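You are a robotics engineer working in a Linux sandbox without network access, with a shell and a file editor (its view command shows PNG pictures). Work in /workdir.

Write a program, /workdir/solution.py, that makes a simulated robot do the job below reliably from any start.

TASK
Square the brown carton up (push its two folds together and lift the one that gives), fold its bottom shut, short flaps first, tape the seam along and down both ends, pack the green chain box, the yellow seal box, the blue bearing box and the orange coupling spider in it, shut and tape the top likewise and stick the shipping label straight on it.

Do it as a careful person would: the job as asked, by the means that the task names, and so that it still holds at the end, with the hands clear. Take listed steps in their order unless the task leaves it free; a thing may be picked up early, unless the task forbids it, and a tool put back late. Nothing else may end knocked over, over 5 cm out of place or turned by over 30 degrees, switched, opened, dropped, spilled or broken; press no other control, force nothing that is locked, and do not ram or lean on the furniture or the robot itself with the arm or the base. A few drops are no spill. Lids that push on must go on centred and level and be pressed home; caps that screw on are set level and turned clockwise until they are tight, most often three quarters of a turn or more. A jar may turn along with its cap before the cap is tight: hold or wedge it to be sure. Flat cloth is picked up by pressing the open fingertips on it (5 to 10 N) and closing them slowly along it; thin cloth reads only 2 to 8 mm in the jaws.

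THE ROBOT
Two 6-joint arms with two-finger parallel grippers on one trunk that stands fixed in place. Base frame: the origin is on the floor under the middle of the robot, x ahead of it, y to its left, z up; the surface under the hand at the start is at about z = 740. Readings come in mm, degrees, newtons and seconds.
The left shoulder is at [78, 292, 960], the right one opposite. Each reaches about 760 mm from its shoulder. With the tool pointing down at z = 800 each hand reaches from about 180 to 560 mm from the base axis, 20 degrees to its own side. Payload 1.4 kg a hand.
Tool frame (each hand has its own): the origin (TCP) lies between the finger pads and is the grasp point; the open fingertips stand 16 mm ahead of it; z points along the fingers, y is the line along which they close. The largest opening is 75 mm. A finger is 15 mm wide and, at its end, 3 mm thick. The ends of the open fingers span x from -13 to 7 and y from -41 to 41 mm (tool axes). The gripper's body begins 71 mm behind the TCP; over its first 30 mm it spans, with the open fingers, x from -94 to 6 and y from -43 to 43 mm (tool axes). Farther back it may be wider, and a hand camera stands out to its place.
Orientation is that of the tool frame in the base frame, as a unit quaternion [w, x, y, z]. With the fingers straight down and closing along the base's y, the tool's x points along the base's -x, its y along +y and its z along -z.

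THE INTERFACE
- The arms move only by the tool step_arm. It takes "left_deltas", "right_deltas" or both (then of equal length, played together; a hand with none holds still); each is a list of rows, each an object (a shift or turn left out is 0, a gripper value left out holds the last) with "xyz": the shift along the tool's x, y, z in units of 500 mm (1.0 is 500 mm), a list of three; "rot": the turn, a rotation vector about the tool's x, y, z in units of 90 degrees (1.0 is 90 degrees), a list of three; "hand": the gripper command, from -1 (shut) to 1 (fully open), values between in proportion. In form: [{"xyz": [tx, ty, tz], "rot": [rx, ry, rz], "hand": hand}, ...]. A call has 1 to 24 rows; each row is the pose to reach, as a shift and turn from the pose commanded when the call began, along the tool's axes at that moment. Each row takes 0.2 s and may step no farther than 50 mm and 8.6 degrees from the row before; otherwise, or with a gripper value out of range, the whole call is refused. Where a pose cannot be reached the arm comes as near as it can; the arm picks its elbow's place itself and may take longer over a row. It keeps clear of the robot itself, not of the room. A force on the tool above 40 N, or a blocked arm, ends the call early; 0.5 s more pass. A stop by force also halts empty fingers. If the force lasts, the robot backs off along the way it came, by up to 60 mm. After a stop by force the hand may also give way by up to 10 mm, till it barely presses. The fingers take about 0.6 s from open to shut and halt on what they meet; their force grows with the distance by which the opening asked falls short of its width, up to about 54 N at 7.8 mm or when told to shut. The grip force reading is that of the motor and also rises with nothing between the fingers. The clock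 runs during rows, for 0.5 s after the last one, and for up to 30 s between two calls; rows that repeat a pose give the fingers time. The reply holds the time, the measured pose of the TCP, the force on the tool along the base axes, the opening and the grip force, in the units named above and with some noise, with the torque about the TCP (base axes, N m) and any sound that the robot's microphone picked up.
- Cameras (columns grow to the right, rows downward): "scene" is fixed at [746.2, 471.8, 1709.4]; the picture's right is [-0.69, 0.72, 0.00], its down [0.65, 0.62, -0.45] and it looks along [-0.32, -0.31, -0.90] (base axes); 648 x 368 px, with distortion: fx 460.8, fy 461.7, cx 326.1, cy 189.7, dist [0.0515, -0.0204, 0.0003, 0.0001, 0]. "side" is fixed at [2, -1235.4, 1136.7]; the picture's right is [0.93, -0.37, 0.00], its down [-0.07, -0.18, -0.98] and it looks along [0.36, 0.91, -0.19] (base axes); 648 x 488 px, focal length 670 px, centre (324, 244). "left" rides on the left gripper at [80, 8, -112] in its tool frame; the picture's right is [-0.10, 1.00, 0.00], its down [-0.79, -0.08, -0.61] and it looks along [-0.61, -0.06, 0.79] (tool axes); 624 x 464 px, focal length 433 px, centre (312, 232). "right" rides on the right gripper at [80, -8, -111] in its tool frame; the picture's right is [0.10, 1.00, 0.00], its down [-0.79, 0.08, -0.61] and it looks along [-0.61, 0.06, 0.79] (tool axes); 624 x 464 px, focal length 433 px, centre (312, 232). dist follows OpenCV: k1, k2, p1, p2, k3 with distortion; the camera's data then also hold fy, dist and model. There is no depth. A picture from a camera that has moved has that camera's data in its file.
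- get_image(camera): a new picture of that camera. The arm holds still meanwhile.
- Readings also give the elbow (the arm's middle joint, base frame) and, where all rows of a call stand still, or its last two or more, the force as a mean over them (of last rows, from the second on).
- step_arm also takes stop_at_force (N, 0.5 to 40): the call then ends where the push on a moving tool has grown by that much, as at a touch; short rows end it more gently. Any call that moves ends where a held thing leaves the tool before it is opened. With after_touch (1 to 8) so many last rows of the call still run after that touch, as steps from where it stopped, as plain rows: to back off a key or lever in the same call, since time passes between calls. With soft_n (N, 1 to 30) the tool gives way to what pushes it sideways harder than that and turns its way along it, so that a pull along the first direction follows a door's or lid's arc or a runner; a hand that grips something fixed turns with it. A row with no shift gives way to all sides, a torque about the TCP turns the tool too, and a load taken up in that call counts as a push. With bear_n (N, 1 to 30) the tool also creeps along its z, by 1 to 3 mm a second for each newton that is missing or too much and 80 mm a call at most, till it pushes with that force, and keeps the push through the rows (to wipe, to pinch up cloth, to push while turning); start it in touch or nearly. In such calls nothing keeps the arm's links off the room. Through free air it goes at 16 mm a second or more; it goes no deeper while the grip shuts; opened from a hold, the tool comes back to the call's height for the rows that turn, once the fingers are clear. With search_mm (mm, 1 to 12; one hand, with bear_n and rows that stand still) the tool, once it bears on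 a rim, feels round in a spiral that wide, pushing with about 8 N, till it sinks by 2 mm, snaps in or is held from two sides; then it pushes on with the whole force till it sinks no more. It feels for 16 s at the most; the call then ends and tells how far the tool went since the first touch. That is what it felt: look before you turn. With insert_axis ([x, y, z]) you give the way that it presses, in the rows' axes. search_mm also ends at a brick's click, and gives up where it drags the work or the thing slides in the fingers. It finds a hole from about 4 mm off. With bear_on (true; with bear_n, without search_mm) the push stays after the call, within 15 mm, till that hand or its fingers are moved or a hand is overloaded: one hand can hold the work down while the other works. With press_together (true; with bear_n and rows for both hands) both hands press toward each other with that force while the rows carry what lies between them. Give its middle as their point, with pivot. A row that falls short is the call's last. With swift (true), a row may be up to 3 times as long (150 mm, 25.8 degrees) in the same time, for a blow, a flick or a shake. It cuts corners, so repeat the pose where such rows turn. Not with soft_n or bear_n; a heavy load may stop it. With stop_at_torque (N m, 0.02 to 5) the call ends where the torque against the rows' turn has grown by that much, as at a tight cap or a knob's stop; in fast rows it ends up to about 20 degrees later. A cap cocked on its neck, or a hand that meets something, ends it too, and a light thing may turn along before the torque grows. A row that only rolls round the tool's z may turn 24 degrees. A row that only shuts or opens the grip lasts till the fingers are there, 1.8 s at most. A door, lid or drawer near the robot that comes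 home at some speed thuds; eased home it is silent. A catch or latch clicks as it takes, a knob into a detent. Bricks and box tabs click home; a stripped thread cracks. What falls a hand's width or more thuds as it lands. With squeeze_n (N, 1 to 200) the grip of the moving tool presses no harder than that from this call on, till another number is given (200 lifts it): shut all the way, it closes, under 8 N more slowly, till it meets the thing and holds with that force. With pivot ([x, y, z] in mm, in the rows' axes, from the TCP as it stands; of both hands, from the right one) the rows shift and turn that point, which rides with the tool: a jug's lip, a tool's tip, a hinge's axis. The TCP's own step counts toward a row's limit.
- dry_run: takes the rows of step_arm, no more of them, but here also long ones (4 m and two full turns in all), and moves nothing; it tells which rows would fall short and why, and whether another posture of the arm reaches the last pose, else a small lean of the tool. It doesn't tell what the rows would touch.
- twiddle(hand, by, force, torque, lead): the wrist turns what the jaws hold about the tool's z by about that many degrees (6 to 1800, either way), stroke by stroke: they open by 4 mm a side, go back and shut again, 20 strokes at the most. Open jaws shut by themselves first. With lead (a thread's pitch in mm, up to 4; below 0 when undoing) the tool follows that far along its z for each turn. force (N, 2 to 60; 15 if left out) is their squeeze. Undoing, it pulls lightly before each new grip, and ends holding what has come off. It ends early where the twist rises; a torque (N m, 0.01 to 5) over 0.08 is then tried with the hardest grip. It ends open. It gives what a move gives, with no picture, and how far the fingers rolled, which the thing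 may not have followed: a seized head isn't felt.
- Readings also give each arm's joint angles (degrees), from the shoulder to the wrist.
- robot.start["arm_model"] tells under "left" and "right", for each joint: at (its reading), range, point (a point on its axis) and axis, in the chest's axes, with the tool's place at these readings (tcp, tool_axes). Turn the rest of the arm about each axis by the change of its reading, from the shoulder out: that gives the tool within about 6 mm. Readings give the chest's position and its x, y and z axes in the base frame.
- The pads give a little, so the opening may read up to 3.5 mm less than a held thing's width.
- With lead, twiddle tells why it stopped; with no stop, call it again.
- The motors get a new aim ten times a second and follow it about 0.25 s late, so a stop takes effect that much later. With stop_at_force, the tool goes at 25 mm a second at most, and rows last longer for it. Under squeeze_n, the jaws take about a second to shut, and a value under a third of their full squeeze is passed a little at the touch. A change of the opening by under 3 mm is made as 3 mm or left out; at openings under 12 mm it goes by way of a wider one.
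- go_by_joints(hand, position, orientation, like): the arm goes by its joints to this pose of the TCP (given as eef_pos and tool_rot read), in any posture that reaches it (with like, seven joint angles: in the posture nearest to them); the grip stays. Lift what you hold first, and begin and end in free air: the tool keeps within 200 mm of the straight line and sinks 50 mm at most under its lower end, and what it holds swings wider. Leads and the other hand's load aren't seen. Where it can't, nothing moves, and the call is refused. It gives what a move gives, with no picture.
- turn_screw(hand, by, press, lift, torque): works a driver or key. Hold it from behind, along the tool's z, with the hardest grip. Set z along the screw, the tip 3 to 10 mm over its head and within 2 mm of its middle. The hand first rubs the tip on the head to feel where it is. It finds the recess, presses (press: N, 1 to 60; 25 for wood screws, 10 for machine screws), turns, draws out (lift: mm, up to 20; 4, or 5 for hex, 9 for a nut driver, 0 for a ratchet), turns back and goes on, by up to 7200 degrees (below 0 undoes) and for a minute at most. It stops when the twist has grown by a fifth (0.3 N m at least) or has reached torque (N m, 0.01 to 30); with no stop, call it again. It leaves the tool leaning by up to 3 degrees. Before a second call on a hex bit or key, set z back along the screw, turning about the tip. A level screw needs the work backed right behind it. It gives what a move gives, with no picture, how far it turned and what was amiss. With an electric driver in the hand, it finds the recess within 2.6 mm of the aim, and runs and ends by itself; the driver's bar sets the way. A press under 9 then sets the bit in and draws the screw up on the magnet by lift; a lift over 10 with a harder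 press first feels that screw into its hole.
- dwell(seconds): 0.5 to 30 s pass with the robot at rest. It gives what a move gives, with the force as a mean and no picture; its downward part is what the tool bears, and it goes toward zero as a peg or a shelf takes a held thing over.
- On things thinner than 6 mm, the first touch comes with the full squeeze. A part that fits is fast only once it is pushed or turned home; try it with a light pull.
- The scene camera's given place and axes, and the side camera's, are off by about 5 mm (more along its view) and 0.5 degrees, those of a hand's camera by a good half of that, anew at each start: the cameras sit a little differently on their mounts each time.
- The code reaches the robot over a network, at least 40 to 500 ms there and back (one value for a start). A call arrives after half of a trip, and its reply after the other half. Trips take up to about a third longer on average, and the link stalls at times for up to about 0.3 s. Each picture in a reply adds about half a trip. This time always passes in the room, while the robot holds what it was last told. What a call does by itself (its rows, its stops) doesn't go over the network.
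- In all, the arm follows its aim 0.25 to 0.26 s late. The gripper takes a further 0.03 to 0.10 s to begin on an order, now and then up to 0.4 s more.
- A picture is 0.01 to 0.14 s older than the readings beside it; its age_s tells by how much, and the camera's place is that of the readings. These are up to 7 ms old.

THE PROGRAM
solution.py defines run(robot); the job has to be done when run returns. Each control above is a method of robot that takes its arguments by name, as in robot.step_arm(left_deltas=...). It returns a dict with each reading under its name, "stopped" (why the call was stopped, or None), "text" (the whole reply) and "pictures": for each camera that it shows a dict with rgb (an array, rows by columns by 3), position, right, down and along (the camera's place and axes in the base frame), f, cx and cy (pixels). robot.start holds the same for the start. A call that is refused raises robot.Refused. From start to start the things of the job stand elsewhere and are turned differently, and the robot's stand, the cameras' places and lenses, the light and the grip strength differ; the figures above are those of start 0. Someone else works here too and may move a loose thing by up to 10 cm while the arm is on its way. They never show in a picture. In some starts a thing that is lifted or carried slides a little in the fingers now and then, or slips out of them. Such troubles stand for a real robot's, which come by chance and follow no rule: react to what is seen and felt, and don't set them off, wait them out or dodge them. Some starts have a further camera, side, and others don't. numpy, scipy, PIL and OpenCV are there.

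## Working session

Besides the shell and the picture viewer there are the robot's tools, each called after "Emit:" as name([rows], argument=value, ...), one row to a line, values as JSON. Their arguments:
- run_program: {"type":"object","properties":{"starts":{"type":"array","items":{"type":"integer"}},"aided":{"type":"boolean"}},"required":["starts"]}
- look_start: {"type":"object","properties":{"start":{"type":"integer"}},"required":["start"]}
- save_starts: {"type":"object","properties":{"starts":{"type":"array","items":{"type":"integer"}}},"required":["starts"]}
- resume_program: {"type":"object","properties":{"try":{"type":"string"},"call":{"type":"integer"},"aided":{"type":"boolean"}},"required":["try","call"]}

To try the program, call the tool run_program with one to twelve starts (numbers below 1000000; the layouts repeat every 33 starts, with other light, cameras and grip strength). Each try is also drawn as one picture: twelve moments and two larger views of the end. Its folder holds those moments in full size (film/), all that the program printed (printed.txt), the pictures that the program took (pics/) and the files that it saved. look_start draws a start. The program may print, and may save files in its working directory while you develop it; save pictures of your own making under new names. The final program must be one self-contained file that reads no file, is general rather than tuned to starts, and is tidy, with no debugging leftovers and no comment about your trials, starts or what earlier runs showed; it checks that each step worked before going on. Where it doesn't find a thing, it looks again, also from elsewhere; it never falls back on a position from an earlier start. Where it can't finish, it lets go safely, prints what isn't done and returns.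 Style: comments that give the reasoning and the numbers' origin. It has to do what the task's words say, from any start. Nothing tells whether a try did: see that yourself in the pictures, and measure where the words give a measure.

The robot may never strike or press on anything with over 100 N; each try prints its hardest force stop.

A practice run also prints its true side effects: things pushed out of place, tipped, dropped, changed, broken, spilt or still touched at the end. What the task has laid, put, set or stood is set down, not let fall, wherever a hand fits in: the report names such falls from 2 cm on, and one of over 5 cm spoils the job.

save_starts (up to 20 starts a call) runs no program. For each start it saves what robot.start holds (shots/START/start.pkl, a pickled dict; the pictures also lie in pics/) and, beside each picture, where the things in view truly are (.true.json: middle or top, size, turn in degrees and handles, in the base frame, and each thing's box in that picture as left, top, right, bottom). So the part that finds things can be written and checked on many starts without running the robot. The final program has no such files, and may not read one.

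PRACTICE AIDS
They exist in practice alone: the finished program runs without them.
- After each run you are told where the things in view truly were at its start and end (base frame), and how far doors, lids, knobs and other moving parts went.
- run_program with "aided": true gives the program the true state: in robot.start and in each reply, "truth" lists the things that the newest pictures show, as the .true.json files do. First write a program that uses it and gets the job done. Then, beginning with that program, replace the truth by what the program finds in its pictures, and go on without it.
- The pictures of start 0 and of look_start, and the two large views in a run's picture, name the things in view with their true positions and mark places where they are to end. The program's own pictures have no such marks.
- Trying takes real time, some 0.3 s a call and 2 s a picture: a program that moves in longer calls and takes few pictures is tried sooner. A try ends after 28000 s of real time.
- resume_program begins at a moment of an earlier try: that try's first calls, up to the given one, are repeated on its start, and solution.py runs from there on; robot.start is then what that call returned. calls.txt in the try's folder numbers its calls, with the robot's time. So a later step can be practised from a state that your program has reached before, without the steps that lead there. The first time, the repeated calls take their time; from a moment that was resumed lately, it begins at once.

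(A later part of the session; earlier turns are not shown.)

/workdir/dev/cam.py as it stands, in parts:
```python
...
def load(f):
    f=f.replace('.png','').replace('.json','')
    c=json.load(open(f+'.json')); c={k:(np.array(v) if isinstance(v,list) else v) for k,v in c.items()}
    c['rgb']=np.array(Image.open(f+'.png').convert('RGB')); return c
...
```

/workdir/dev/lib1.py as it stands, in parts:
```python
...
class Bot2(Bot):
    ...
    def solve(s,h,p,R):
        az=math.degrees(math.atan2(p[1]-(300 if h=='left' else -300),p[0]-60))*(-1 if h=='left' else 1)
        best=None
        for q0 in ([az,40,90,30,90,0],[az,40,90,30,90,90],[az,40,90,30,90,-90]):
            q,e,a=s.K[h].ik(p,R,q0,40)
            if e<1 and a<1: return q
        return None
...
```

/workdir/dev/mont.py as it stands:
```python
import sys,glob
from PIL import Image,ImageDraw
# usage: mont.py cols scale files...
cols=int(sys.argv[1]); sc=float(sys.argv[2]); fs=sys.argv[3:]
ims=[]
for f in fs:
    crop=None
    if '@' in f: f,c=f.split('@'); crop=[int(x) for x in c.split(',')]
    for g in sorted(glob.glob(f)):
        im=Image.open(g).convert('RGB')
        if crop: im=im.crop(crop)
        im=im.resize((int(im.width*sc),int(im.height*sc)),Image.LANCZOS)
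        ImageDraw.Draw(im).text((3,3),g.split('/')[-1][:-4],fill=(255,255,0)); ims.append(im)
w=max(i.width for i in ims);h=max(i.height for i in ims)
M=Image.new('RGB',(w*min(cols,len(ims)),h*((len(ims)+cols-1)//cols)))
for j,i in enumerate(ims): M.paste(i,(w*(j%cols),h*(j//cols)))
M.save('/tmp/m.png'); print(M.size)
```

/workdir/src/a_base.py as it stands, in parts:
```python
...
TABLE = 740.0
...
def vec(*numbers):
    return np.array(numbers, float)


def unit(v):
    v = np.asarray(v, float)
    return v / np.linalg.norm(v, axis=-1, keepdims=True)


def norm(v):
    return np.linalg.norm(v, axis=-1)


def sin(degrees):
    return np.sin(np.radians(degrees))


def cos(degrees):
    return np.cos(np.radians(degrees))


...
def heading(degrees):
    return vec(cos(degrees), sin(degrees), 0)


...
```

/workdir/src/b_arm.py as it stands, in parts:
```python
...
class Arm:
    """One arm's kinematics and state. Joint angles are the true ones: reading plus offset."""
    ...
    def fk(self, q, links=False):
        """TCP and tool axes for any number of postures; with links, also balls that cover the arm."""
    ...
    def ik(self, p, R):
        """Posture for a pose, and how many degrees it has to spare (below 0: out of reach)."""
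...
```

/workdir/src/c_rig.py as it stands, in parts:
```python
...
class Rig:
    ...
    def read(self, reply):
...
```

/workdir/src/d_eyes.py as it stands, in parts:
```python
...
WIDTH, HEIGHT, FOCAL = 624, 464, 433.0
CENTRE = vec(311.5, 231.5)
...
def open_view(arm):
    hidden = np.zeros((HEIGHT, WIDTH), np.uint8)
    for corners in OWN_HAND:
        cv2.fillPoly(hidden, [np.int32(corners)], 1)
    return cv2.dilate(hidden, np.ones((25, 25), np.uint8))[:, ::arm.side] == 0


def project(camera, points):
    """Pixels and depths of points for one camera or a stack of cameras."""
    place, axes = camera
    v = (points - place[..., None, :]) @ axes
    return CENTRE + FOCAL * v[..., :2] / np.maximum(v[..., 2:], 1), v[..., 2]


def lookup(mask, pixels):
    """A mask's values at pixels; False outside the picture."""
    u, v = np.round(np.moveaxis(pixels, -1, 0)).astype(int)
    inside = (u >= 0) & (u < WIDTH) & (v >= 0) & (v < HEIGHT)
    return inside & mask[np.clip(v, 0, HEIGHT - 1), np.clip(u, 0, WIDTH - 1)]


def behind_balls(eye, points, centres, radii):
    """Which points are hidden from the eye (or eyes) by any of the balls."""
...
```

Emit:
run_program(starts=[1,6,14], aided=true)

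```text
start 1: the program ran to its end; ended at 107 s after 93 calls; force stops 0; side effects: none; picture: runs/034_start1/film.png
truly, at the start (base frame, mm): brown carton middle [352.0, 144.0, 742.0], turned -84.0 degrees; green chain box middle [525.0, 297.0, 752.0], turned -163.0 degrees; brown carton inside top [307.0, 140.0, 818.0], turned -84.0 degrees; yellow seal box middle [315.0, 507.0, 755.0], turned 119.0 degrees; blue bearing box middle [373.0, 340.0, 750.0], turned 1.0 degrees; orange coupling spider middle [498.0, 421.0, 749.0], turned 128.0 degrees; shipping label middle [388.0, -412.0, 815.0], turned -95.0 degrees; brown carton back bottom flap middle [278.0, -14.0, 751.0], turned to 0.0 degrees (shut 90.0, open 0.0); brown carton right bottom flap middle [285.0, -43.0, 744.0], turned to -0.0 degrees (shut 90.0, open 0.0); brown carton back wall middle [366.0, -5.0, 751.0], turned to 178.0 degrees (shut 90.0, open 0.0); brown carton front bottom flap middle [263.0, 136.0, 742.0], turned to 0.0 degrees (shut 90.0, open 0.0); brown carton right wall middle [369.0, -35.0, 744.0], turned to 2.0 degrees (shut 90.0, open 0.0); brown carton left bottom flap middle [264.0, 166.0, 748.0], turned to 0.0 degrees (shut 90.0, open 0.0); brown carton left wall middle [349.0, 174.0, 748.0], turned to 2.0 degrees (shut 90.0, open 0.0); brown carton back top flap middle [455.0, 4.0, 751.0], turned to 0.0 degrees (shut 90.0, open 0.0); brown carton right top flap middle [454.0, -27.0, 744.0], turned to -0.0 degrees (shut 90.0, open 0.0)
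truly, at the end (base frame, mm): brown carton middle [352.0, 144.0, 742.0], turned -84.0 degrees; green chain box middle [525.0, 297.0, 752.0], turned -163.0 degrees; brown carton inside top [307.0, 140.0, 818.0], turned -84.0 degrees; yellow seal box middle [315.0, 507.0, 755.0], turned 119.0 degrees; blue bearing box middle [373.0, 340.0, 750.0], turned 1.0 degrees; orange coupling spider middle [498.0, 421.0, 749.0], turned 128.0 degrees; shipping label middle [388.0, -412.0, 815.0], turned -95.0 degrees; brown carton front bottom flap middle [263.0, 136.0, 742.0], turned to 0.0 degrees (shut 90.0, open 0.0); brown carton left bottom flap middle [264.0, 166.0, 748.0], turned to 0.0 degrees (shut 90.0, open 0.0); brown carton back bottom flap middle [278.0, -14.0, 751.0], turned to 0.0 degrees (shut 90.0, open 0.0); brown carton right bottom flap middle [285.0, -43.0, 744.0], turned to -0.0 degrees (shut 90.0, open 0.0); brown carton left wall middle [349.0, 174.0, 748.0], turned to 2.0 degrees (shut 90.0, open 0.0); brown carton back wall middle [366.0, -5.0, 751.0], turned to 178.0 degrees (shut 90.0, open 0.0); brown carton right wall middle [369.0, -35.0, 744.0], turned to 2.0 degrees (shut 90.0, open 0.0); brown carton left top flap middle [433.0, 182.0, 748.0], turned to 0.0 degrees (shut 90.0, open 0.0); brown carton front top flap middle [440.0, 153.0, 742.0], turned to 0.0 degrees (shut 90.0, open 0.0)
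truly, parts that move: brown carton back bottom flap turns from 90 (shut) to 0 (open) degrees: 0 at the start, 0 to 0 on the way, 0 at the end; brown carton right bottom flap turns from 90 (shut) to 0 (open) degrees: -0 at the start, -0 to -0 on the way, -0 at the end; brown carton back wall turns from 90 (shut) to 0 (open) degrees: 178 at the start, 178 to 178 on the way, 178 at the end; brown carton front bottom flap turns from 90 (shut) to 0 (open) degrees: 0 at the start, 0 to 0 on the way, 0 at the end; brown carton right wall turns from 90 (shut) to 0 (open) degrees: 2 at the start, 2 to 2 on the way, 2 at the end; brown carton left bottom flap turns from 90 (shut) to 0 (open) degrees: 0 at the start, 0 to 0 on the way, 0 at the end; brown carton left wall turns from 90 (shut) to 0 (open) degrees: 2 at the start, 2 to 2 on the way, 2 at the end; brown carton back top flap turns from 90 (shut) to 0 (open) degrees: 0 at the start, 0 to 0 on the way, 0 at the end

start 6: the program ran to its end; ended at 101 s after 92 calls; force stops 0; side effects: none; picture: runs/034_start6/film.png
truly, at the start (base frame, mm): brown carton middle [449.0, 0.0, 742.0], turned -79.0 degrees; green chain box middle [682.0, 382.0, 752.0], turned 78.0 degrees; brown carton inside top [405.0, -8.0, 818.0], turned -79.0 degrees; yellow seal box middle [484.0, 348.0, 755.0], turned 56.0 degrees; blue bearing box middle [550.0, 192.0, 750.0], turned 45.0 degrees; orange coupling spider middle [705.0, 32.0, 749.0], turned -58.0 degrees; shipping label middle [562.0, -485.0, 815.0], turned -84.0 degrees; brown carton front bottom flap middle [362.0, -17.0, 742.0], turned to 0.0 degrees (shut 90.0, open 0.0); brown carton left bottom flap middle [360.0, 14.0, 748.0], turned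 to 0.0 degrees (shut 90.0, open 0.0); brown carton back bottom flap middle [390.0, -164.0, 751.0], turned to 0.0 degrees (shut 90.0, open 0.0); brown carton right bottom flap middle [400.0, -193.0, 744.0], turned to -0.0 degrees (shut 90.0, open 0.0); brown carton left wall middle [443.0, 30.0, 748.0], turned to 2.0 degrees (shut 90.0, open 0.0); brown carton back wall middle [477.0, -147.0, 751.0], turned to 178.0 degrees (shut 90.0, open 0.0); brown carton right wall middle [483.0, -177.0, 744.0], turned to 2.0 degrees (shut 90.0, open 0.0); brown carton left top flap middle [527.0, 46.0, 748.0], turned to 0.0 degrees (shut 90.0, open 0.0); brown carton front top flap middle [536.0, 17.0, 742.0], turned to 0.0 degrees (shut 90.0, open 0.0)
truly, at the end (base frame, mm): brown carton middle [449.0, 0.0, 742.0], turned -79.0 degrees; green chain box middle [682.0, 382.0, 752.0], turned 78.0 degrees; brown carton inside top [405.0, -8.0, 818.0], turned -79.0 degrees; yellow seal box middle [484.0, 348.0, 755.0], turned 56.0 degrees; blue bearing box middle [550.0, 192.0, 750.0], turned 45.0 degrees; orange coupling spider middle [705.0, 32.0, 749.0], turned -58.0 degrees; shipping label middle [562.0, -485.0, 815.0], turned -84.0 degrees; brown carton back bottom flap middle [390.0, -164.0, 751.0], turned to 0.0 degrees (shut 90.0, open 0.0); brown carton right bottom flap middle [400.0, -193.0, 744.0], turned to -0.0 degrees (shut 90.0, open 0.0); brown carton front bottom flap middle [362.0, -17.0, 742.0], turned to 0.0 degrees (shut 90.0, open 0.0); brown carton left bottom flap middle [360.0, 14.0, 748.0], turned to 0.0 degrees (shut 90.0, open 0.0); brown carton back wall middle [477.0, -147.0, 751.0], turned to 178.0 degrees (shut 90.0, open 0.0); brown carton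 right wall middle [483.0, -177.0, 744.0], turned to 2.0 degrees (shut 90.0, open 0.0); brown carton left wall middle [443.0, 30.0, 748.0], turned to 2.0 degrees (shut 90.0, open 0.0); brown carton back top flap middle [565.0, -130.0, 751.0], turned to 0.0 degrees (shut 90.0, open 0.0); brown carton front top flap middle [536.0, 17.0, 742.0], turned to 0.0 degrees (shut 90.0, open 0.0)
truly, parts that move: brown carton front bottom flap turns from 90 (shut) to 0 (open) degrees: 0 at the start, 0 to 0 on the way, 0 at the end; brown carton left bottom flap turns from 90 (shut) to 0 (open) degrees: 0 at the start, 0 to 0 on the way, 0 at the end; brown carton back bottom flap turns from 90 (shut) to 0 (open) degrees: 0 at the start, 0 to 0 on the way, 0 at the end; brown carton right bottom flap turns from 90 (shut) to 0 (open) degrees: -0 at the start, -0 to -0 on the way, -0 at the end; brown carton left wall turns from 90 (shut) to 0 (open) degrees: 2 at the start, 2 to 2 on the way, 2 at the end; brown carton back wall turns from 90 (shut) to 0 (open) degrees: 178 at the start, 178 to 178 on the way, 178 at the end; brown carton right wall turns from 90 (shut) to 0 (open) degrees: 2 at the start, 2 to 2 on the way, 2 at the end; brown carton left top flap turns from 90 (shut) to 0 (open) degrees: 0 at the start, 0 to 0 on the way, 0 at the end

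start 14: the program ran to its end; ended at 107 s after 92 calls; force stops 0; side effects: none; picture: runs/034_start14/film.png
truly, at the start (base frame, mm): brown carton middle [383.0, 74.0, 742.0], turned -96.0 degrees; green chain box middle [461.0, 294.0, 752.0], turned 130.0 degrees; brown carton inside top [339.0, 79.0, 818.0], turned -96.0 degrees; yellow seal box middle [358.0, 343.0, 755.0], turned 77.0 degrees; blue bearing box middle [296.0, 240.0, 750.0], turned -126.0 degrees; orange coupling spider middle [626.0, 272.0, 749.0], turned 144.0 degrees; shipping label middle [546.0, -427.0, 815.0], turned -88.0 degrees; brown carton back bottom flap middle [278.0, -65.0, 751.0], turned to 0.0 degrees (shut 90.0, open 0.0); brown carton right bottom flap middle [278.0, -95.0, 744.0], turned to -0.0 degrees (shut 90.0, open 0.0); brown carton back wall middle [366.0, -75.0, 751.0], turned to 178.0 degrees (shut 90.0, open 0.0); brown carton right wall middle [363.0, -105.0, 744.0], turned to 2.0 degrees (shut 90.0, open 0.0); brown carton front bottom flap middle [295.0, 84.0, 742.0], turned to 0.0 degrees (shut 90.0, open 0.0); brown carton left bottom flap middle [302.0, 114.0, 748.0], turned to 0.0 degrees (shut 90.0, open 0.0); brown carton left wall middle [386.0, 104.0, 748.0], turned to 2.0 degrees (shut 90.0, open 0.0); brown carton back top flap middle [454.0, -85.0, 751.0], turned to 0.0 degrees (shut 90.0, open 0.0); brown carton right top flap middle [447.0, -114.0, 744.0], turned to -0.0 degrees (shut 90.0, open 0.0)
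truly, at the end (base frame, mm): brown carton middle [383.0, 74.0, 742.0], turned -96.0 degrees; green chain box middle [461.0, 294.0, 752.0], turned 130.0 degrees; brown carton inside top [339.0, 79.0, 818.0], turned -96.0 degrees; yellow seal box middle [358.0, 343.0, 755.0], turned 77.0 degrees; blue bearing box middle [296.0, 240.0, 750.0], turned -126.0 degrees; orange coupling spider middle [626.0, 272.0, 749.0], turned 144.0 degrees; shipping label middle [546.0, -427.0, 815.0], turned -88.0 degrees; brown carton back top flap middle [454.0, -85.0, 751.0], turned to 0.0 degrees (shut 90.0, open 0.0); brown carton right top flap middle [447.0, -114.0, 744.0], turned to -0.0 degrees (shut 90.0, open 0.0); brown carton back wall middle [366.0, -75.0, 751.0], turned to 178.0 degrees (shut 90.0, open 0.0); brown carton right wall middle [363.0, -105.0, 744.0], turned to 2.0 degrees (shut 90.0, open 0.0); brown carton front top flap middle [471.0, 64.0, 742.0], turned to 0.0 degrees (shut 90.0, open 0.0); brown carton left top flap middle [471.0, 95.0, 748.0], turned to 0.0 degrees (shut 90.0, open 0.0); brown carton back bottom flap middle [278.0, -65.0, 751.0], turned to 0.0 degrees (shut 90.0, open 0.0); brown carton left wall middle [386.0, 104.0, 748.0], turned to 2.0 degrees (shut 90.0, open 0.0); brown carton right bottom flap middle [278.0, -95.0, 744.0], turned to -0.0 degrees (shut 90.0, open 0.0)
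truly, parts that move: brown carton back bottom flap turns from 90 (shut) to 0 (open) degrees: 0 at the start, 0 to 0 on the way, 0 at the end; brown carton right bottom flap turns from 90 (shut) to 0 (open) degrees: -0 at the start, -0 to -0 on the way, -0 at the end; brown carton back wall turns from 90 (shut) to 0 (open) degrees: 178 at the start, 178 to 178 on the way, 178 at the end; brown carton right wall turns from 90 (shut) to 0 (open) degrees: 2 at the start, 2 to 2 on the way, 2 at the end; brown carton front bottom flap turns from 90 (shut) to 0 (open) degrees: 0 at the start, 0 to 0 on the way, 0 at the end; brown carton left bottom flap turns from 90 (shut) to 0 (open) degrees: 0 at the start, 0 to 0 on the way, 0 at the end; brown carton left wall turns from 90 (shut) to 0 (open) degrees: 2 at the start, 2 to 2 on the way, 2 at the end; brown carton back top flap turns from 90 (shut) to 0 (open) degrees: 0 at the start, 0 to 0 on the way, 0 at the end
```

```bash
cd /workdir; head -12 runs/034_start1/log.txt | cut -c1-260; ls runs/034_start1/pics | head; python dev/mont.py 6 0.42 'runs/034_start1/pics/*_left.png' 
```

```text
['brown carton', 'green chain box', 'brown carton inside', 'yellow seal box', 'blue bearing box', 'orange coupling spider', 'shipping label', 'brown carton back bottom flap', 'brown carton right bottom flap', 'brown carton back wall', 'brown carton front botto
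left 330 134
3 [19.1 11.3 97.6 71.4 74.7 -9.8] [ 0.  -0.2  0.2  0.   0.4  0.4] 5.5 [ 1.  -1.1 -0.2] ['stopped', 'text', 'taken', 'truth', 'pictures'] ['position', 'right', 'down', 'along', 'f', 'cx', 'cy', 'age_s', 'rgb']
5 [ 26.3   2.1 108.4  62.9  80.1   3. ] [-0.3  0.  -0.2  0.3 -0.5 -0.6] 6.9 [-0.3 -1.  -0.1] ['stopped', 'text', 'taken', 'truth', 'pictures'] ['position', 'right', 'down', 'along', 'f', 'cx', 'cy', 'age_s', 'rgb']
7 [19.7  0.6 97.5 79.3 72.8 25.7] [ 0.1  0.3 -0.1 -0.1  0.4 -0.6] 8.7 [ 0.4 -0.7 -0.3] ['stopped', 'text', 'taken', 'truth', 'pictures'] ['position', 'right', 'down', 'along', 'f', 'cx', 'cy', 'age_s', 'rgb']
9 [ 54.2  -5.1 106.4  72.2 101.8  27.7] [-0.1 -0.1  0.2 -0.  -0.1 -0.1] 11.0 [ 0.5 -0.6 -0.1] ['stopped', 'text', 'taken', 'truth', 'pictures'] ['position', 'right', 'down', 'along', 'f', 'cx', 'cy', 'age_s', 'rgb']
11 [ 65.5  -9.9 111.1  72.3 107.   50.2] [-0.3  0.2 -0.  -0.3 -0.2 -0.4] 12.4 [ 0.3 -0.1 -0.2] ['stopped', 'text', 'taken', 'truth', 'pictures'] ['position', 'right', 'down', 'along', 'f', 'cx', 'cy', 'age_s', 'rgb']
13 [ 44.   -9.3 104.9  72.   87.8  69.3] [ 0.1  0.3 -0.1  0.   0.1 -0.2] 14.6 [0.5 0.1 0.1] ['stopped', 'text', 'taken', 'truth', 'pictures'] ['position', 'right', 'down', 'along', 'f', 'cx', 'cy', 'age_s', 'rgb']
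15 [ 43.8  -2.7 100.7  73.2  89.   61.6] [-0.1  0.1 -0.1 -0.1 -0.5  0.4] 15.8 [ 0.6 -0.  -0.6] ['stopped', 'text', 'taken', 'truth', 'pictures'] ['position', 'right', 'down', 'along', 'f', 'cx', 'cy', 'age_s', 'rgb']
17 [ 46.7   3.3 113.3  51.9  95.6  93.4] [-0.4  0.2 -0.4  0.3 -0.5 -0.6] 17.6 [ 0.7 -0.   0.3] ['stopped', 'text', 'taken', 'truth', 'pictures'] ['position', 'right', 'down', 'along', 'f', 'cx', 'cy', 'age_s', 'rgb']
19 [  2.7 -10.5 140.3  37.5  53.5  32.5] [ 0.4 -0.3 -0.2  0.3  0.8  0.8] 19.8 [ 0.5  0.1 -0.4] ['stopped', 'text', 'taken', 'truth', 'pictures'] ['position', 'right', 'down', 'along', 'f', 'cx', 'cy', 'age_s', 'rgb']
21 [ 55.9  -9.8 127.8  47.7 108.4  10.1] [-0.5 -0.   0.1 -0.4 -0.6 -0. ] 23.5 [-0.  -0.5 -0.2] ['stopped', 'text', 'taken', 'truth', 'pictures'] ['position', 'right', 'down', 'along', 'f', 'cx', 'cy', 'age_s', 'rgb']
000_left.json
000_left.png
000_right.json
000_right.png
000_scene.json
000_scene.png
000_side.json
000_side.png
004_left.json
004_left.png
(1572, 776)
```

View /tmp/m.png

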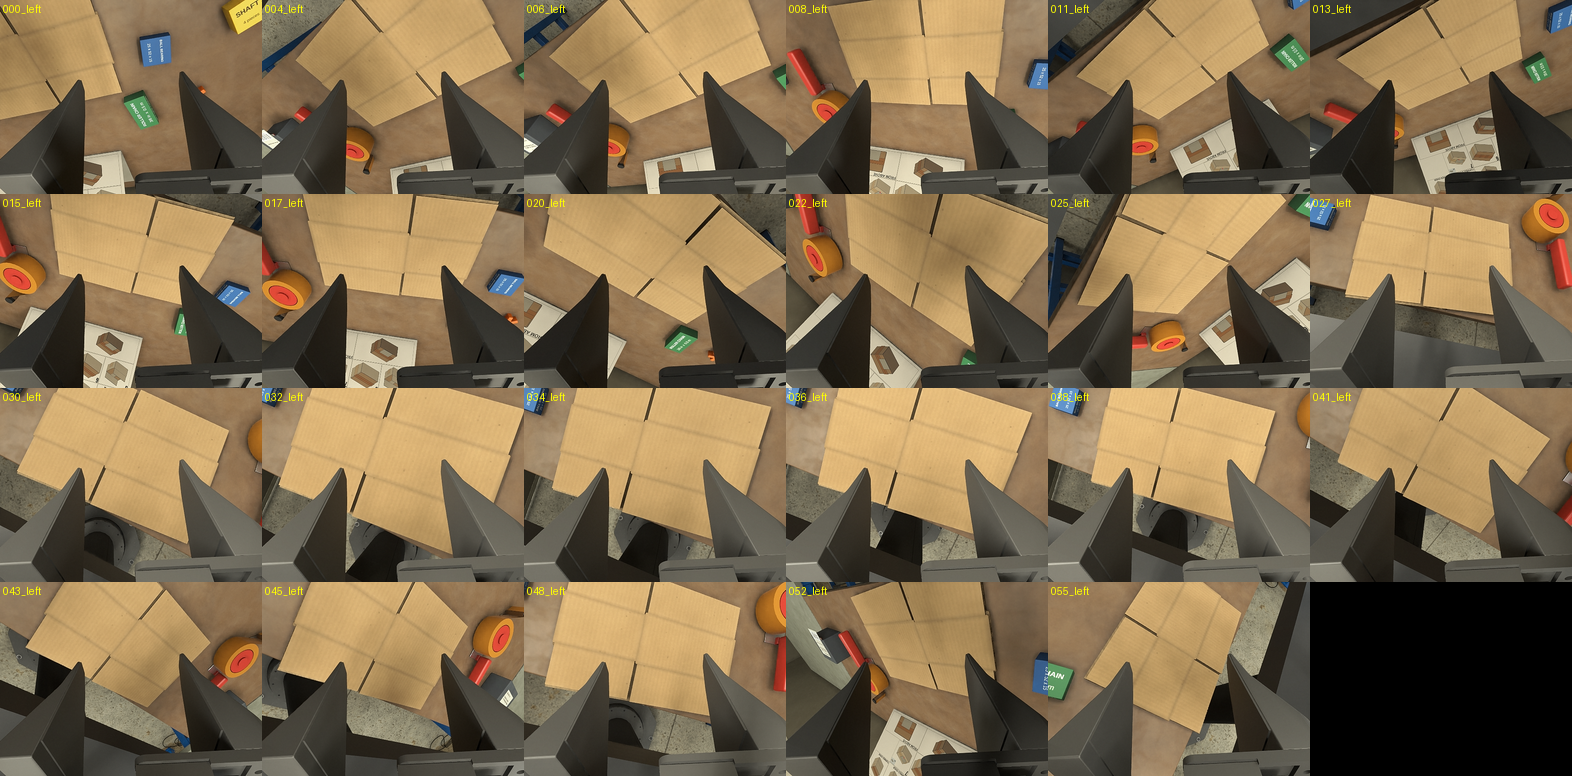

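```bash
cd /workdir && python dev/mont.py 2 1.3 runs/034_start1/pics/048_left.png runs/034_start1/pics/011_left.png; python3 - <<'EOF'
import pickle
f=open('/workdir/runs/034_start1/shots.pkl','rb')
L=[]
while True:
    try: L.append(pickle.load(f))
    except EOFError: break
print([l[0] for l in L])
for t in L[19][2]['truth']: print(t)
EOF
```

```text
(1622, 603)
[3, 5, 7, 9, 11, 13, 15, 17, 19, 21, 23, 25, 27, 29, 31, 33, 35, 37, 39, 41, 44, 46, 50, 52, 54, 56, 58, 60, 62, 64, 66, 68, 70, 72, 74, 76, 78, 81, 83, 85, 87, 89, 91, 93]
{'name': 'brown carton', 'centre': [352.0, 144.0, 742.0], 'size': [210.0, 101.0, 4.0], 'yaw': -84.0, 'tilt': 0, 'foot_top_z': [740.0, 743.0]}
{'name': 'green chain box', 'centre': [525.0, 297.0, 752.0], 'size': [100.0, 50.0, 24.0], 'yaw': -163.0, 'tilt': 0, 'foot_top_z': [740.0, 764.0]}
{'name': 'brown carton inside', 'top': [307.0, 140.0, 818.0], 'size': [198.0, 138.0], 'yaw': -84.0}
{'name': 'yellow seal box', 'centre': [315.0, 507.0, 755.0], 'size': [88.0, 48.0, 30.0], 'yaw': 119.0, 'tilt': 0, 'foot_top_z': [740.0, 770.0]}
{'name': 'blue bearing box', 'centre': [373.0, 340.0, 750.0], 'size': [55.0, 55.0, 20.0], 'yaw': 1.0, 'tilt': 0, 'foot_top_z': [740.0, 760.0]}
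{'name': 'orange coupling spider', 'centre': [498.0, 421.0, 749.0], 'size': [54.0, 52.0, 18.0], 'yaw': 128.0, 'tilt': 0, 'foot_top_z': [740.0, 758.0]}
{'name': 'shipping label', 'centre': [388.0, -412.0, 815.0], 'size': [76.0, 114.0, 0.0], 'yaw': -95.0, 'tilt': 0, 'foot_top_z': [814.0, 816.0]}
{'name': 'brown carton left bottom flap', 'centre': [264.0, 166.0, 748.0], 'handles': [[237.0, 139.0, 749.0]], 'moves': 'turns', 'axis': [0.1, -0.99, 0.03], 'pivot': [302.0, 170.0, 748.0], 'now': 0.0, 'shut_open': [90.0, 0.0]}
{'name': 'brown carton front bottom flap', 'centre': [263.0, 136.0, 742.0], 'handles': [[230.0, 166.0, 742.0]], 'moves': 'turns', 'axis': [-0.1, 1.0, 0.0], 'pivot': [301.0, 139.0, 742.0], 'now': 0.0, 'shut_open': [90.0, 0.0]}
{'name': 'brown carton left wall', 'centre': [349.0, 174.0, 748.0], 'moves': 'turns', 'axis': [-1.0, -0.1, 0.0], 'pivot': [356.0, 99.0, 749.0], 'now': 2.0, 'shut_open': [90.0, 0.0]}
{'name': 'brown carton back bottom flap', 'centre': [278.0, -14.0, 751.0], 'handles': [[251.0, -50.0, 751.0]], 'moves': 'turns', 'axis': [0.1, -1.0, 0.0], 'pivot': [316.0, -10.0, 751.0], 'now': 0.0, 'shut_open': [90.0, 0.0]}
{'name': 'brown carton back wall', 'centre': [366.0, -5.0, 751.0], 'moves': 'turns', 'axis': [-1.0, -0.1, 0.0], 'pivot': [376.0, -110.0, 749.0], 'now': 178.0, 'shut_open': [90.0, 0.0]}
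{'name': 'brown carton right bottom flap', 'centre': [285.0, -43.0, 744.0], 'handles': [[253.0, -22.0, 744.0]], 'moves': 'turns', 'axis': [-0.1, 0.99, -0.03], 'pivot': [323.0, -40.0, 744.0], 'now': -0.0, 'shut_open': [90.0, 0.0]}
{'name': 'brown carton right wall', 'centre': [369.0, -35.0, 744.0], 'moves': 'turns', 'axis': [-1.0, -0.1, 0.0], 'pivot': [362.0, 40.0, 743.0], 'now': 2.0, 'shut_open': [90.0, 0.0]}
{'name': 'brown carton left top flap', 'centre': [433.0, 182.0, 748.0], 'handles': [[463.0, 185.0, 748.0]], 'moves': 'turns', 'axis': [-0.1, 0.99, -0.03], 'pivot': [395.0, 179.0, 748.0], 'now': 0.0, 'shut_open': [90.0, 0.0]}
{'name': 'brown carton front top flap', 'centre': [440.0, 153.0, 742.0], 'handles': [[470.0, 156.0, 742.0]], 'moves': 'turns', 'axis': [0.1, -1.0, 0.0], 'pivot': [402.0, 149.0, 742.0], 'now': 0.0, 'shut_open': [90.0, 0.0]}
```

View /tmp/m.png

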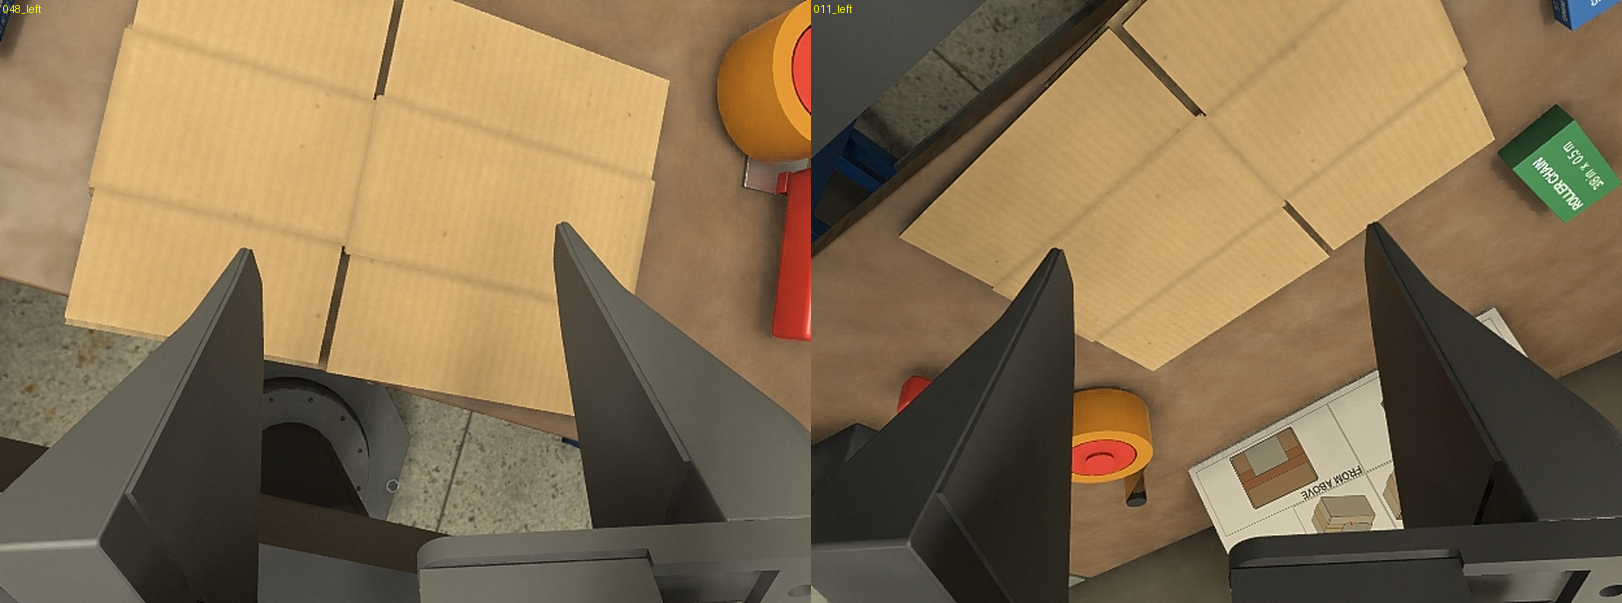

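```bash
cd /workdir && cat >> src/d_eyes.py <<'EOF'


class Shot:
    """A hand camera's picture with the joint readings at which it was taken."""

    def __init__(self, arm, reading, rgb, hiding):
        self.arm, self.reading, self.rgb, self.hiding = arm, reading, rgb, hiding
        self.clear = open_view(arm)
        self.wobble = np.zeros(6)
        # Logarithms make edges equally strong in light and shade; differences of them give the hue.
        r, g, b = np.moveaxis(np.log(cv2.GaussianBlur(np.float32(rgb), (0, 0), 0.8) + 10), -1, 0)
        self.tones = np.dstack([(r + 2 * g + b) / 4, 2.5 * (r - g), 2 * (g - b)])

    @property
    def camera(self):
        return self.arm.camera(self.reading + self.arm.offset, self.arm.mount + self.wobble)

    def shows(self, points, camera):
        return lookup(self.clear, project(camera, points)[0]) & ~behind_balls(camera[0], points, *self.hiding)

    def sample(self, image, pixels):
        flat = np.float32(pixels).reshape(len(pixels), -1, 2)
        values = cv2.remap(image, flat, None, cv2.INTER_LINEAR, borderMode=cv2.BORDER_REPLICATE)
        return values.reshape(*pixels.shape[:-1], -1)


def rays(camera, pixels):
    return unit(np.concatenate([(pixels - CENTRE) / FOCAL, np.ones((*pixels.shape[:-1], 1))], -1)) @ camera[1].T


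class Blocks:
    """A thing's shape as blocks, each given as (middle, axes, half sizes)."""

    def __init__(self, blocks):
        self.middle, self.axes, self.half = (np.array(part, float) for part in zip(*blocks))

    def place(self, index, local):
        return self.middle[index] + np.einsum('nij,nj->ni', self.axes[index], local * self.half[index])

    def cast(self, eye, directions):
        """For each ray the block that it meets first (-1: none), the distance and the face's normal."""
        origin = np.einsum('bij,bi->bj', self.axes, eye - self.middle)
        way = np.einsum('bij,ni->nbj', self.axes, directions) + 1e-9
        near = (-np.sign(way) * self.half - origin) / way
        far = (np.sign(way) * self.half - origin) / way
        depth = np.where((near.max(-1) < far.min(-1)) & (near.max(-1) > 0), near.max(-1), np.inf)
        first, n = depth.argmin(1), np.arange(len(directions))
        face = near[n, first].argmax(-1)
        normal = -self.axes[first, :, face] * np.sign(way[n, first, face])[:, None]
        return np.where(np.isfinite(depth[n, first]), first, -1), depth[n, first], normal

    def edges(self, shot, camera, spacing):
        """Points on the edges that the shot should show: block, place in it, and the outward normal in the picture."""
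        index, local, along = [], [], []
        for b, half in enumerate(self.half):
            eye = (camera[0] - self.middle[b]) @ self.axes[b]
            for k, i, j in ((0, 1, 2), (1, 2, 0), (2, 0, 1)):
                count = int(2 * half[k] / spacing)
                for si, sj in ((1, 1), (1, -1), (-1, 1), (-1, -1)):
                    faces = int(si * eye[i] > half[i]) + int(sj * eye[j] > half[j])
                    # A board's narrow side hardly differs from its face, so only its outline counts.
                    if count and (faces == 1 or faces == 2 and half.min() > 5):
                        points = np.zeros((count, 3))
                        points[:, k], points[:, i], points[:, j] = (np.arange(count) * 2 + 1) / count - 1, si, sj
                        index += [b] * count
                        local += list(points)
                        along += [self.axes[b, :, k]] * count
        index, local = np.array(index), np.array(local)
        points = self.place(index, local)
        pixels = project(camera, points)[0]
        normal = unit(project(camera, points + along)[0] - pixels + 1e-9) @ vec([0, 1], [-1, 0])
        normal *= np.sign(((pixels - project(camera, self.middle[index])[0]) * normal).sum(1) + 1e-9)[:, None]
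        inner, outer = (self.cast(camera[0], rays(camera, pixels + s * normal)) for s in (-0.7, 2.5))
        distinct = (outer[0] < 0) | (outer[1] > norm(points - camera[0]) + 12) | ((inner[2] * outer[2]).sum(1) < 0.7)
        unhidden = (inner[1] > norm(points - camera[0]) - 8) & (outer[1] > norm(points - camera[0]) - 8)
        keep = distinct & unhidden & shot.shows(points, camera)
        return index[keep], local[keep], normal[keep]


def find_edges(shot, pixels, normals, reach):
    """The strongest edge within `reach` pixels along each normal: its offset and its strength."""
    steps = np.arange(-reach - 1, reach + 2)
    sideways = normals @ vec([0, 1], [-1, 0])
    grid = (pixels[:, None, None] + steps[:, None, None] * normals[:, None, None]
            + vec(-2, 0, 2)[:, None] * sideways[:, None, None])
    profile = shot.sample(shot.tones, grid).mean(2)
    slope = norm(profile[:, 2:] - profile[:, :-2]) * lookup(shot.clear, grid[:, 1:-1, 1])
    peak = np.zeros_like(slope)
    peak[:, 1:-1] = slope[:, 1:-1] * (slope[:, 1:-1] >= np.maximum(slope[:, 2:], slope[:, :-2]))
    best = (np.sqrt(np.minimum(peak, 0.5)) * np.exp(-0.5 * (steps[1:-1] / reach) ** 2)).argmax(1).clip(1, 2 * reach - 1)
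    before, at, after = (slope[np.arange(len(best)), best + k] for k in (-1, 0, 1))
    fraction = np.clip((after - before) / (2 * np.maximum(2 * at - before - after, 1e-6)), -0.5, 0.5)
    return best - reach + fraction, peak[np.arange(len(best)), best]


def fit(shots, shape, unknowns, reaches=(12, 8, 5, 3, 3), spacing=7.0):
    """Adjust the unknowns till the edges of shape() lie on those in the shots.

    Each unknown is (array, spread): the array is changed in place, and held to its first value with that
    spread. Returns the share of the expected edge points that were found within 1.5 pixels."""
    slots = [(array, k) for array, spread in unknowns for k in np.flatnonzero(np.broadcast_to(spread, array.shape))]
    spreads = np.concatenate([np.broadcast_to(spread, array.shape).ravel() for array, spread in unknowns])
    spreads = spreads[spreads > 0]
    prior = vec(*(array[k] for array, k in slots))

    def misses(values):
        for (array, k), value in zip(slots, values):
            array[k] = value
        blocks = shape()
        return np.concatenate([(project(shot.camera, blocks.place(index, local))[0] * normal).sum(1) - target
                               for shot, index, local, normal, target in matches])

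    values = prior.copy()
    for reach in reaches:
        blocks, matches, strength = shape(), [], []
        for shot in shots:
            camera = shot.camera
            index, local, normal = blocks.edges(shot, camera, spacing)
            if len(index):
                pixels = project(camera, blocks.place(index, local))[0]
                offset, found = find_edges(shot, pixels, normal, reach)
                matches.append((shot, index, local, normal, (pixels * normal).sum(1) + offset))
                strength.append(found)
        if not matches:
            return 0.0
        # Grain alone gives slopes of about 0.03. Points along one edge err together, so each counts a quarter.
        trust = 0.25 * np.clip((np.concatenate(strength) - 0.03) / 0.1, 0, 1)
        miss = misses(values)
        slopes = np.column_stack([misses(values + step) - miss for step in np.eye(len(values)) * 0.01]) / 0.01
        change = np.zeros(len(values))
        for scale in np.geomspace(reach, max(1, reach / 4), 8):
            weight = trust / (1 + ((miss + slopes @ change) / scale) ** 2) ** 2
            change = -np.linalg.solve(slopes.T @ (slopes * weight[:, None]) + np.diag(spreads ** -2.0),
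                                      slopes.T @ (weight * miss) + (values - prior) / spreads ** 2)
        values = values + change
        miss = misses(values)
    return np.mean((np.abs(miss) < 1.5) & (trust > 0.05))
EOF
cat > src/e_things.py <<'EOF'
# -------------------------------------------------------------------- things

# The carton as measured in pictures: inside sizes, board, hinge heights above its middle, flaps.
LONG, SHORT, BOARD = 210.0, 150.0, 3.4
HINGE = {LONG: 50.6, SHORT: 46.7}
FLAP, SLOT = 74.5, 3.0


def carton_blocks(middle, axes, opened, flaps):
    """Walls and flaps of a carton. Its x runs along the long walls and its z through the tube; `opened` is the
    angle between its walls, and `flaps` holds the angles of the four flaps at +z, then of those at -z."""
    corners = [s * LONG / 2 * X + t * SHORT / 2 * heading(opened) for s, t in ((-1, -1), (1, -1), (1, 1), (-1, 1))]
    walls, leaves = [], [[], []]
    for k, length in enumerate((LONG, SHORT, LONG, SHORT)):
        a, b = corners[k], corners[(k + 1) % 4]
        along = (b - a) / length
        out = vec(along[1], -along[0], 0)
        centre = (a + b) / 2 + out * BOARD / 2
        walls.append((centre, vec(along, out, Z).T, (length / 2, BOARD / 2, HINGE[length])))
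        for end, up in enumerate((Z, -Z)):
            angle = flaps[4 * end + k]
            way, face = cos(angle) * up - sin(angle) * out, cos(angle) * out + sin(angle) * up
            leaves[end].append((centre + up * HINGE[length] + way * FLAP / 2, vec(along, face, way).T,
                                (length / 2 - SLOT, BOARD / 2, FLAP / 2)))
    return [(middle + axes @ c, axes @ R, half) for c, R, half in walls + leaves[0] + leaves[1]]


def flat_carton(x, y, yaw):
    """The carton lying flat. Its walls stand 2 degrees apart, as the folds do not shut quite."""
    axes = vec(heading(yaw), Z, -heading(yaw + 90)).T
    return Blocks(carton_blocks(vec(x, y, TABLE + BOARD + SHORT / 2 * sin(2)), axes, 2, [0] * 8))
EOF
cat > dev/v.py <<'EOF'
import sys,os,pickle,glob,types,numpy as np,cv2
src=''.join(open(f).read() for f in sorted(glob.glob('/workdir/src/[a-y]_*.py')))
S=types.ModuleType('S'); exec(compile(src,'src','exec'),S.__dict__)
open('/tmp/src.py','w').write(src)
np.set_printoptions(precision=1,suppress=True,linewidth=200)
def pk(f):
    f=open(f,'rb'); L=[]
    while True:
        try: L.append(pickle.load(f))
        except EOFError: return L
def q_of(arm,pc):
    # joint readings from the picture's own camera data
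    place=np.array(pc['position']); A=np.array([pc['right'],pc['down'],pc['along']]).T
    q0=np.array([0,0,100,70,90,0.]); c,a=arm.camera(q0,np.zeros(6)); p,R=arm.fk(q0)
    tool=A@a.T@R
    return arm.ik(place-tool@(R.T@(c-p)),tool)[0]
def draw(shot,blocks,col=(0,255,255),im=None,sp=4):
    im=shot.rgb.copy() if im is None else im
    cam=shot.camera; i,l,n=blocks.edges(shot,cam,sp)
    if len(i):
        for u,v in S.project(cam,blocks.place(i,l))[0]: im[int(round(v)),int(round(u))]=col
    return im
def mont(ims,cols,sc=1,f='/tmp/m.png'):
    ims=[cv2.resize(i,None,fx=sc,fy=sc,interpolation=cv2.INTER_AREA if sc<1 else cv2.INTER_CUBIC) for i in ims]
    h=max(i.shape[0] for i in ims); w=max(i.shape[1] for i in ims)
    M=np.zeros((h*((len(ims)+cols-1)//cols),w*cols,3),np.uint8)
    for j,i in enumerate(ims): M[h*(j//cols):h*(j//cols)+i.shape[0],w*(j%cols):w*(j%cols)+i.shape[1]]=i
    cv2.imwrite(f,M[...,::-1])
NOB=(np.zeros((1,3)),np.zeros(1))
EOF
cat > dev/c1.py <<'EOF'
from v import *
import time
out={}
for st in (1,6,14):
    d=f'/workdir/runs/034_start{st}/'
    L=pk(d+'shots.pkl'); Q=pk(d+'q.pkl')
    arms={n:S.Arm(n) for n in('left','right')}
    T={t['name']:t for t in L[0][2]['truth']}; c=T['brown carton']; yaw=c['yaw']; m=np.array(c['centre'])+75*S.heading(yaw)
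    B=S.flat_carton(m[0],m[1],yaw); shots=[]
    for (n,cam,r),qq in zip(L,Q):
        pc=r['pictures'][cam]; s=S.Shot(arms[cam],qq[2],pc['rgb'],NOB); s.q2=q_of(arms[cam],pc)
        t=time.time()
        g=S.fit([s],lambda:B,[(s.wobble,np.array([15,15,15,5,5,5.]))],reaches=(45,35,25,16,10,6,4,3,3))
        print(st,n,cam,s.reading,s.wobble,round(g,2),np.abs(s.q2-s.reading).max().round(1)) if st==1 else 0
        s.g=g; shots.append(s)
    out[st]=[(s.arm.name,s.reading,s.q2,s.wobble,s.g) for s in shots]
    if st==1: mont([draw(s,B,(0,0,255),sp=1.5) for s in shots[::7]][:6],3,0.9)
pickle.dump(out,open('/tmp/c1.pkl','wb'))
EOF
cd dev && time python3 c1.py
```

```text
1 3 left [19.1 11.1 97.8 71.4 75.1 -9.4] [-9.3  6.3 10.3 -0.5  0.4  1.5] 0.86 0.4
1 5 left [ 26.    2.1 108.2  63.2  79.6   2.4] [-8.6  3.1  9.3 -1.1  0.5  1.1] 0.91 0.4
1 7 left [19.8  0.9 97.4 79.2 73.2 25.1] [-9.5  5.2 12.  -0.6  0.1  1.8] 0.88 0.2
1 9 left [ 54.1  -5.2 106.6  72.2 101.7  27.6] [-5.9  2.5 11.2 -1.1 -0.2  1.9] 0.94 0.2
1 11 left [ 65.2  -9.7 111.1  72.  106.8  49.8] [-3.7  1.1 12.7 -1.2 -0.7  1.9] 0.87 0.2
1 13 left [ 44.1  -9.  104.8  72.   87.9  69.1] [-4.2 -0.8 13.3 -1.  -1.1  1.6] 0.93 0.1
1 15 left [ 43.7  -2.6 100.6  73.1  88.5  62. ] [-4.1 -0.9 13.  -1.2 -0.9  1.7] 0.88 0.1
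1 17 left [ 46.3   3.5 112.9  52.2  95.1  92.8] [-3.6 -2.8 13.  -1.  -1.2  1.3] 0.89 0.1
1 19 left [  3.1 -10.8 140.1  37.8  54.3  33.3] [-3.7  6.7 12.6 -0.4 -0.4  2. ] 0.97 0.2
1 21 left [ 55.4  -9.8 127.9  47.3 107.8  10.1] [-3.3  5.2 10.9 -1.1 -0.1  1.8] 0.95 0.1
1 23 left [ 98.2  -3.  128.5  67.2 143.3 -50.6] [-5.9  8.2 10.3 -0.   1.2  1.9] 0.95 0.2
1 25 left [ 74.3  15.4 103.5  66.7 130.3 -65.5] [ 0.  11.3 13.3  0.2  0.2  1.7] 0.83 0.2
1 27 left [ 68.5  28.8  95.5  64.9 127.2 -77.7] [-10.2  11.1   8.7   0.5   2.    2.2] 0.87 0.2
1 29 left [ 67.1  21.4  96.2  66.5 124.7 -84. ] [-11.1  11.8   8.3   0.5   1.9   2.2] 0.86 0.2
1 31 left [ 59.6  14.5  97.2  65.6 116.9 -91. ] [-15.1   6.2   6.8   0.4   2.7   1.8] 0.73 0.3
1 33 left [ 65.5  14.8  87.6  77.5 121.  -86.8] [-10.    8.5   9.7   0.2   1.6   1.9] 0.76 0.3
1 35 left [ 47.7  17.2  85.1  74.2 105.9 -90.2] [-11.4   0.7   8.2  -0.5   1.9   1.4] 0.8 0.3
1 37 left [  19.8  -10.   111.    61.2   82.7 -103.2] [-4.6  2.9 11.8 -0.   0.9  1.6] 0.85 0.2
1 39 left [  25.2  -32.5  141.    39.3   84.7 -104.8] [-6.7 -2.5 11.1 -0.5  1.   1.5] 0.94 0.3
1 41 left [ 69.6 -13.8 131.9  44.7 125.2 -85.2] [-4.   5.9 11.8  0.3  0.9  2.2] 0.86 0.2
1 44 left [-19.4   9.7 118.2  71.7  50.  -34.4] [-6.1  6.5  9.1 -0.2  0.2  1.5] 0.91 0.2
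1 46 left [-22.5  13.3 113.6  69.8  36.6 108.2] [-11.3   2.9  11.3  -0.2   0.5   2.1] 0.98 0.2
1 50 right [ 31.3  11.6 105.   50.5  69.9 -24.5] [-1.5  1.5  0.3  1.7  0.5  1.3] 0.88 0.1
1 52 right [ 13.9  37.5  86.6  67.6  45.6 -15.7] [-11.3  -5.4  -1.    1.3   1.3   1.2] 0.87 0.1
1 54 right [ 34.2  -2.1 114.3  50.6  69.7  21.9] [-3.  -1.7  2.6  1.4 -1.   1.1] 0.92 0.2
1 56 right [ 60.2  11.7 109.7  40.2 102.6   5.8] [ 0.5  3.1  0.1  1.5 -0.7  1.1] 0.93 0.1
1 58 right [ 73.4  23.9  77.6  77.1 118.2 -20.1] [-1.   4.1 -0.4  1.8 -0.2  1.5] 0.87 0.2
1 60 right [ 69.9   3.  109.5  50.3 117.6 -51.3] [-1.4  5.3 -1.2  1.5  0.8  1.4] 0.93 0.2
1 62 right [ 54.3 -22.2 134.5  34.  101.8 -66.4] [ 2.4  9.  -0.1  1.7  0.7  1.8] 0.94 0.2
1 64 right [ 29.3 -28.  143.   28.3  76.4 -81.4] [ 6.2  9.4 -0.9  1.   0.9  1.9] 0.84 0.3
1 66 right [ 52.6   6.2  92.6  62.2  99.6 -77.3] [-4.   2.5 -1.8  0.6  1.6  1.2] 0.8 0.3
1 68 right [ 69.8  28.1  69.5  74.4 117.7 -90.3] [-4.5  0.8 -1.5  0.1  1.7  1.4] 0.87 0.5
1 70 right [ 67.1  34.6  72.8  66.1 114.9 -99.3] [-7.8 -2.4 -4.  -0.5  2.4  0.9] 0.66 0.6
1 72 right [ 66.9  39.3  71.5  65.4 114.8 -90.8] [-6.3 -2.6 -3.3 -0.4  2.2  0.9] 0.75 0.5
1 74 right [  85.    22.9   90.7   59.9  134.  -106.2] [ 0.1 -0.6 -2.8 -0.3  1.2  1.2] 0.87 0.5
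1 76 right [ 89.6  28.5  81.   71.8 138.1 -93.4] [-2.8  1.2 -4.7  0.4  1.6  1.5] 0.93 0.5
1 78 right [ 90.   17.3 103.4  52.8 139.9 -94.7] [-1.8  0.7 -3.6 -0.1  1.5  1.4] 0.91 0.5
1 81 right [13.4 40.  82.  72.6 41.3 33.2] [-14.3   0.9   4.1   1.6  -0.1   0.6] 0.79 0.2
1 83 right [13.2 22.4 96.  64.6 41.4 67. ] [-5.6  0.6  6.1  0.5 -1.7  0.9] 0.96 0.2
1 85 right [20.9 15.  99.3 57.7 49.  85.6] [-1.7  3.7  8.9  0.3 -2.4  1.2] 0.96 0.2
1 87 right [ 25.6   1.2 109.   50.4  54.8 105.5] [ 1.8  4.2  8.9 -0.5 -2.7  1.2] 1.0 0.3
1 89 right [ 36.  -10.9 123.4  40.1  66.2  91. ] [ 1.4 18.4  1.8  1.3 -2.1  2.4] 0.9 0.3
1 91 right [ 67.2   3.  118.1  37.5 104.6  73.8] [ 2.5  1.2  2.4 -0.1 -2.1  1.1] 0.93 0.2
1 93 right [ 75.7   8.5 101.2  54.6 108.7 103.1] [ 4.1  1.2  3.9 -0.7 -2.2  1.1] 0.9 0.3Traceback (most recent call last):
  File "/workdir/dev/c1.py", line 8, in <module>
    T={t['name']:t for t in L[0][2]['truth']}; c=T['brown carton']; yaw=c['yaw']; m=np.array(c['centre'])+75*S.heading(yaw)
                                                 ~^^^^^^^^^^^^^^^^
KeyError: 'brown carton'

real	0m8.606s
user	0m8.368s
sys	0m0.328s
```

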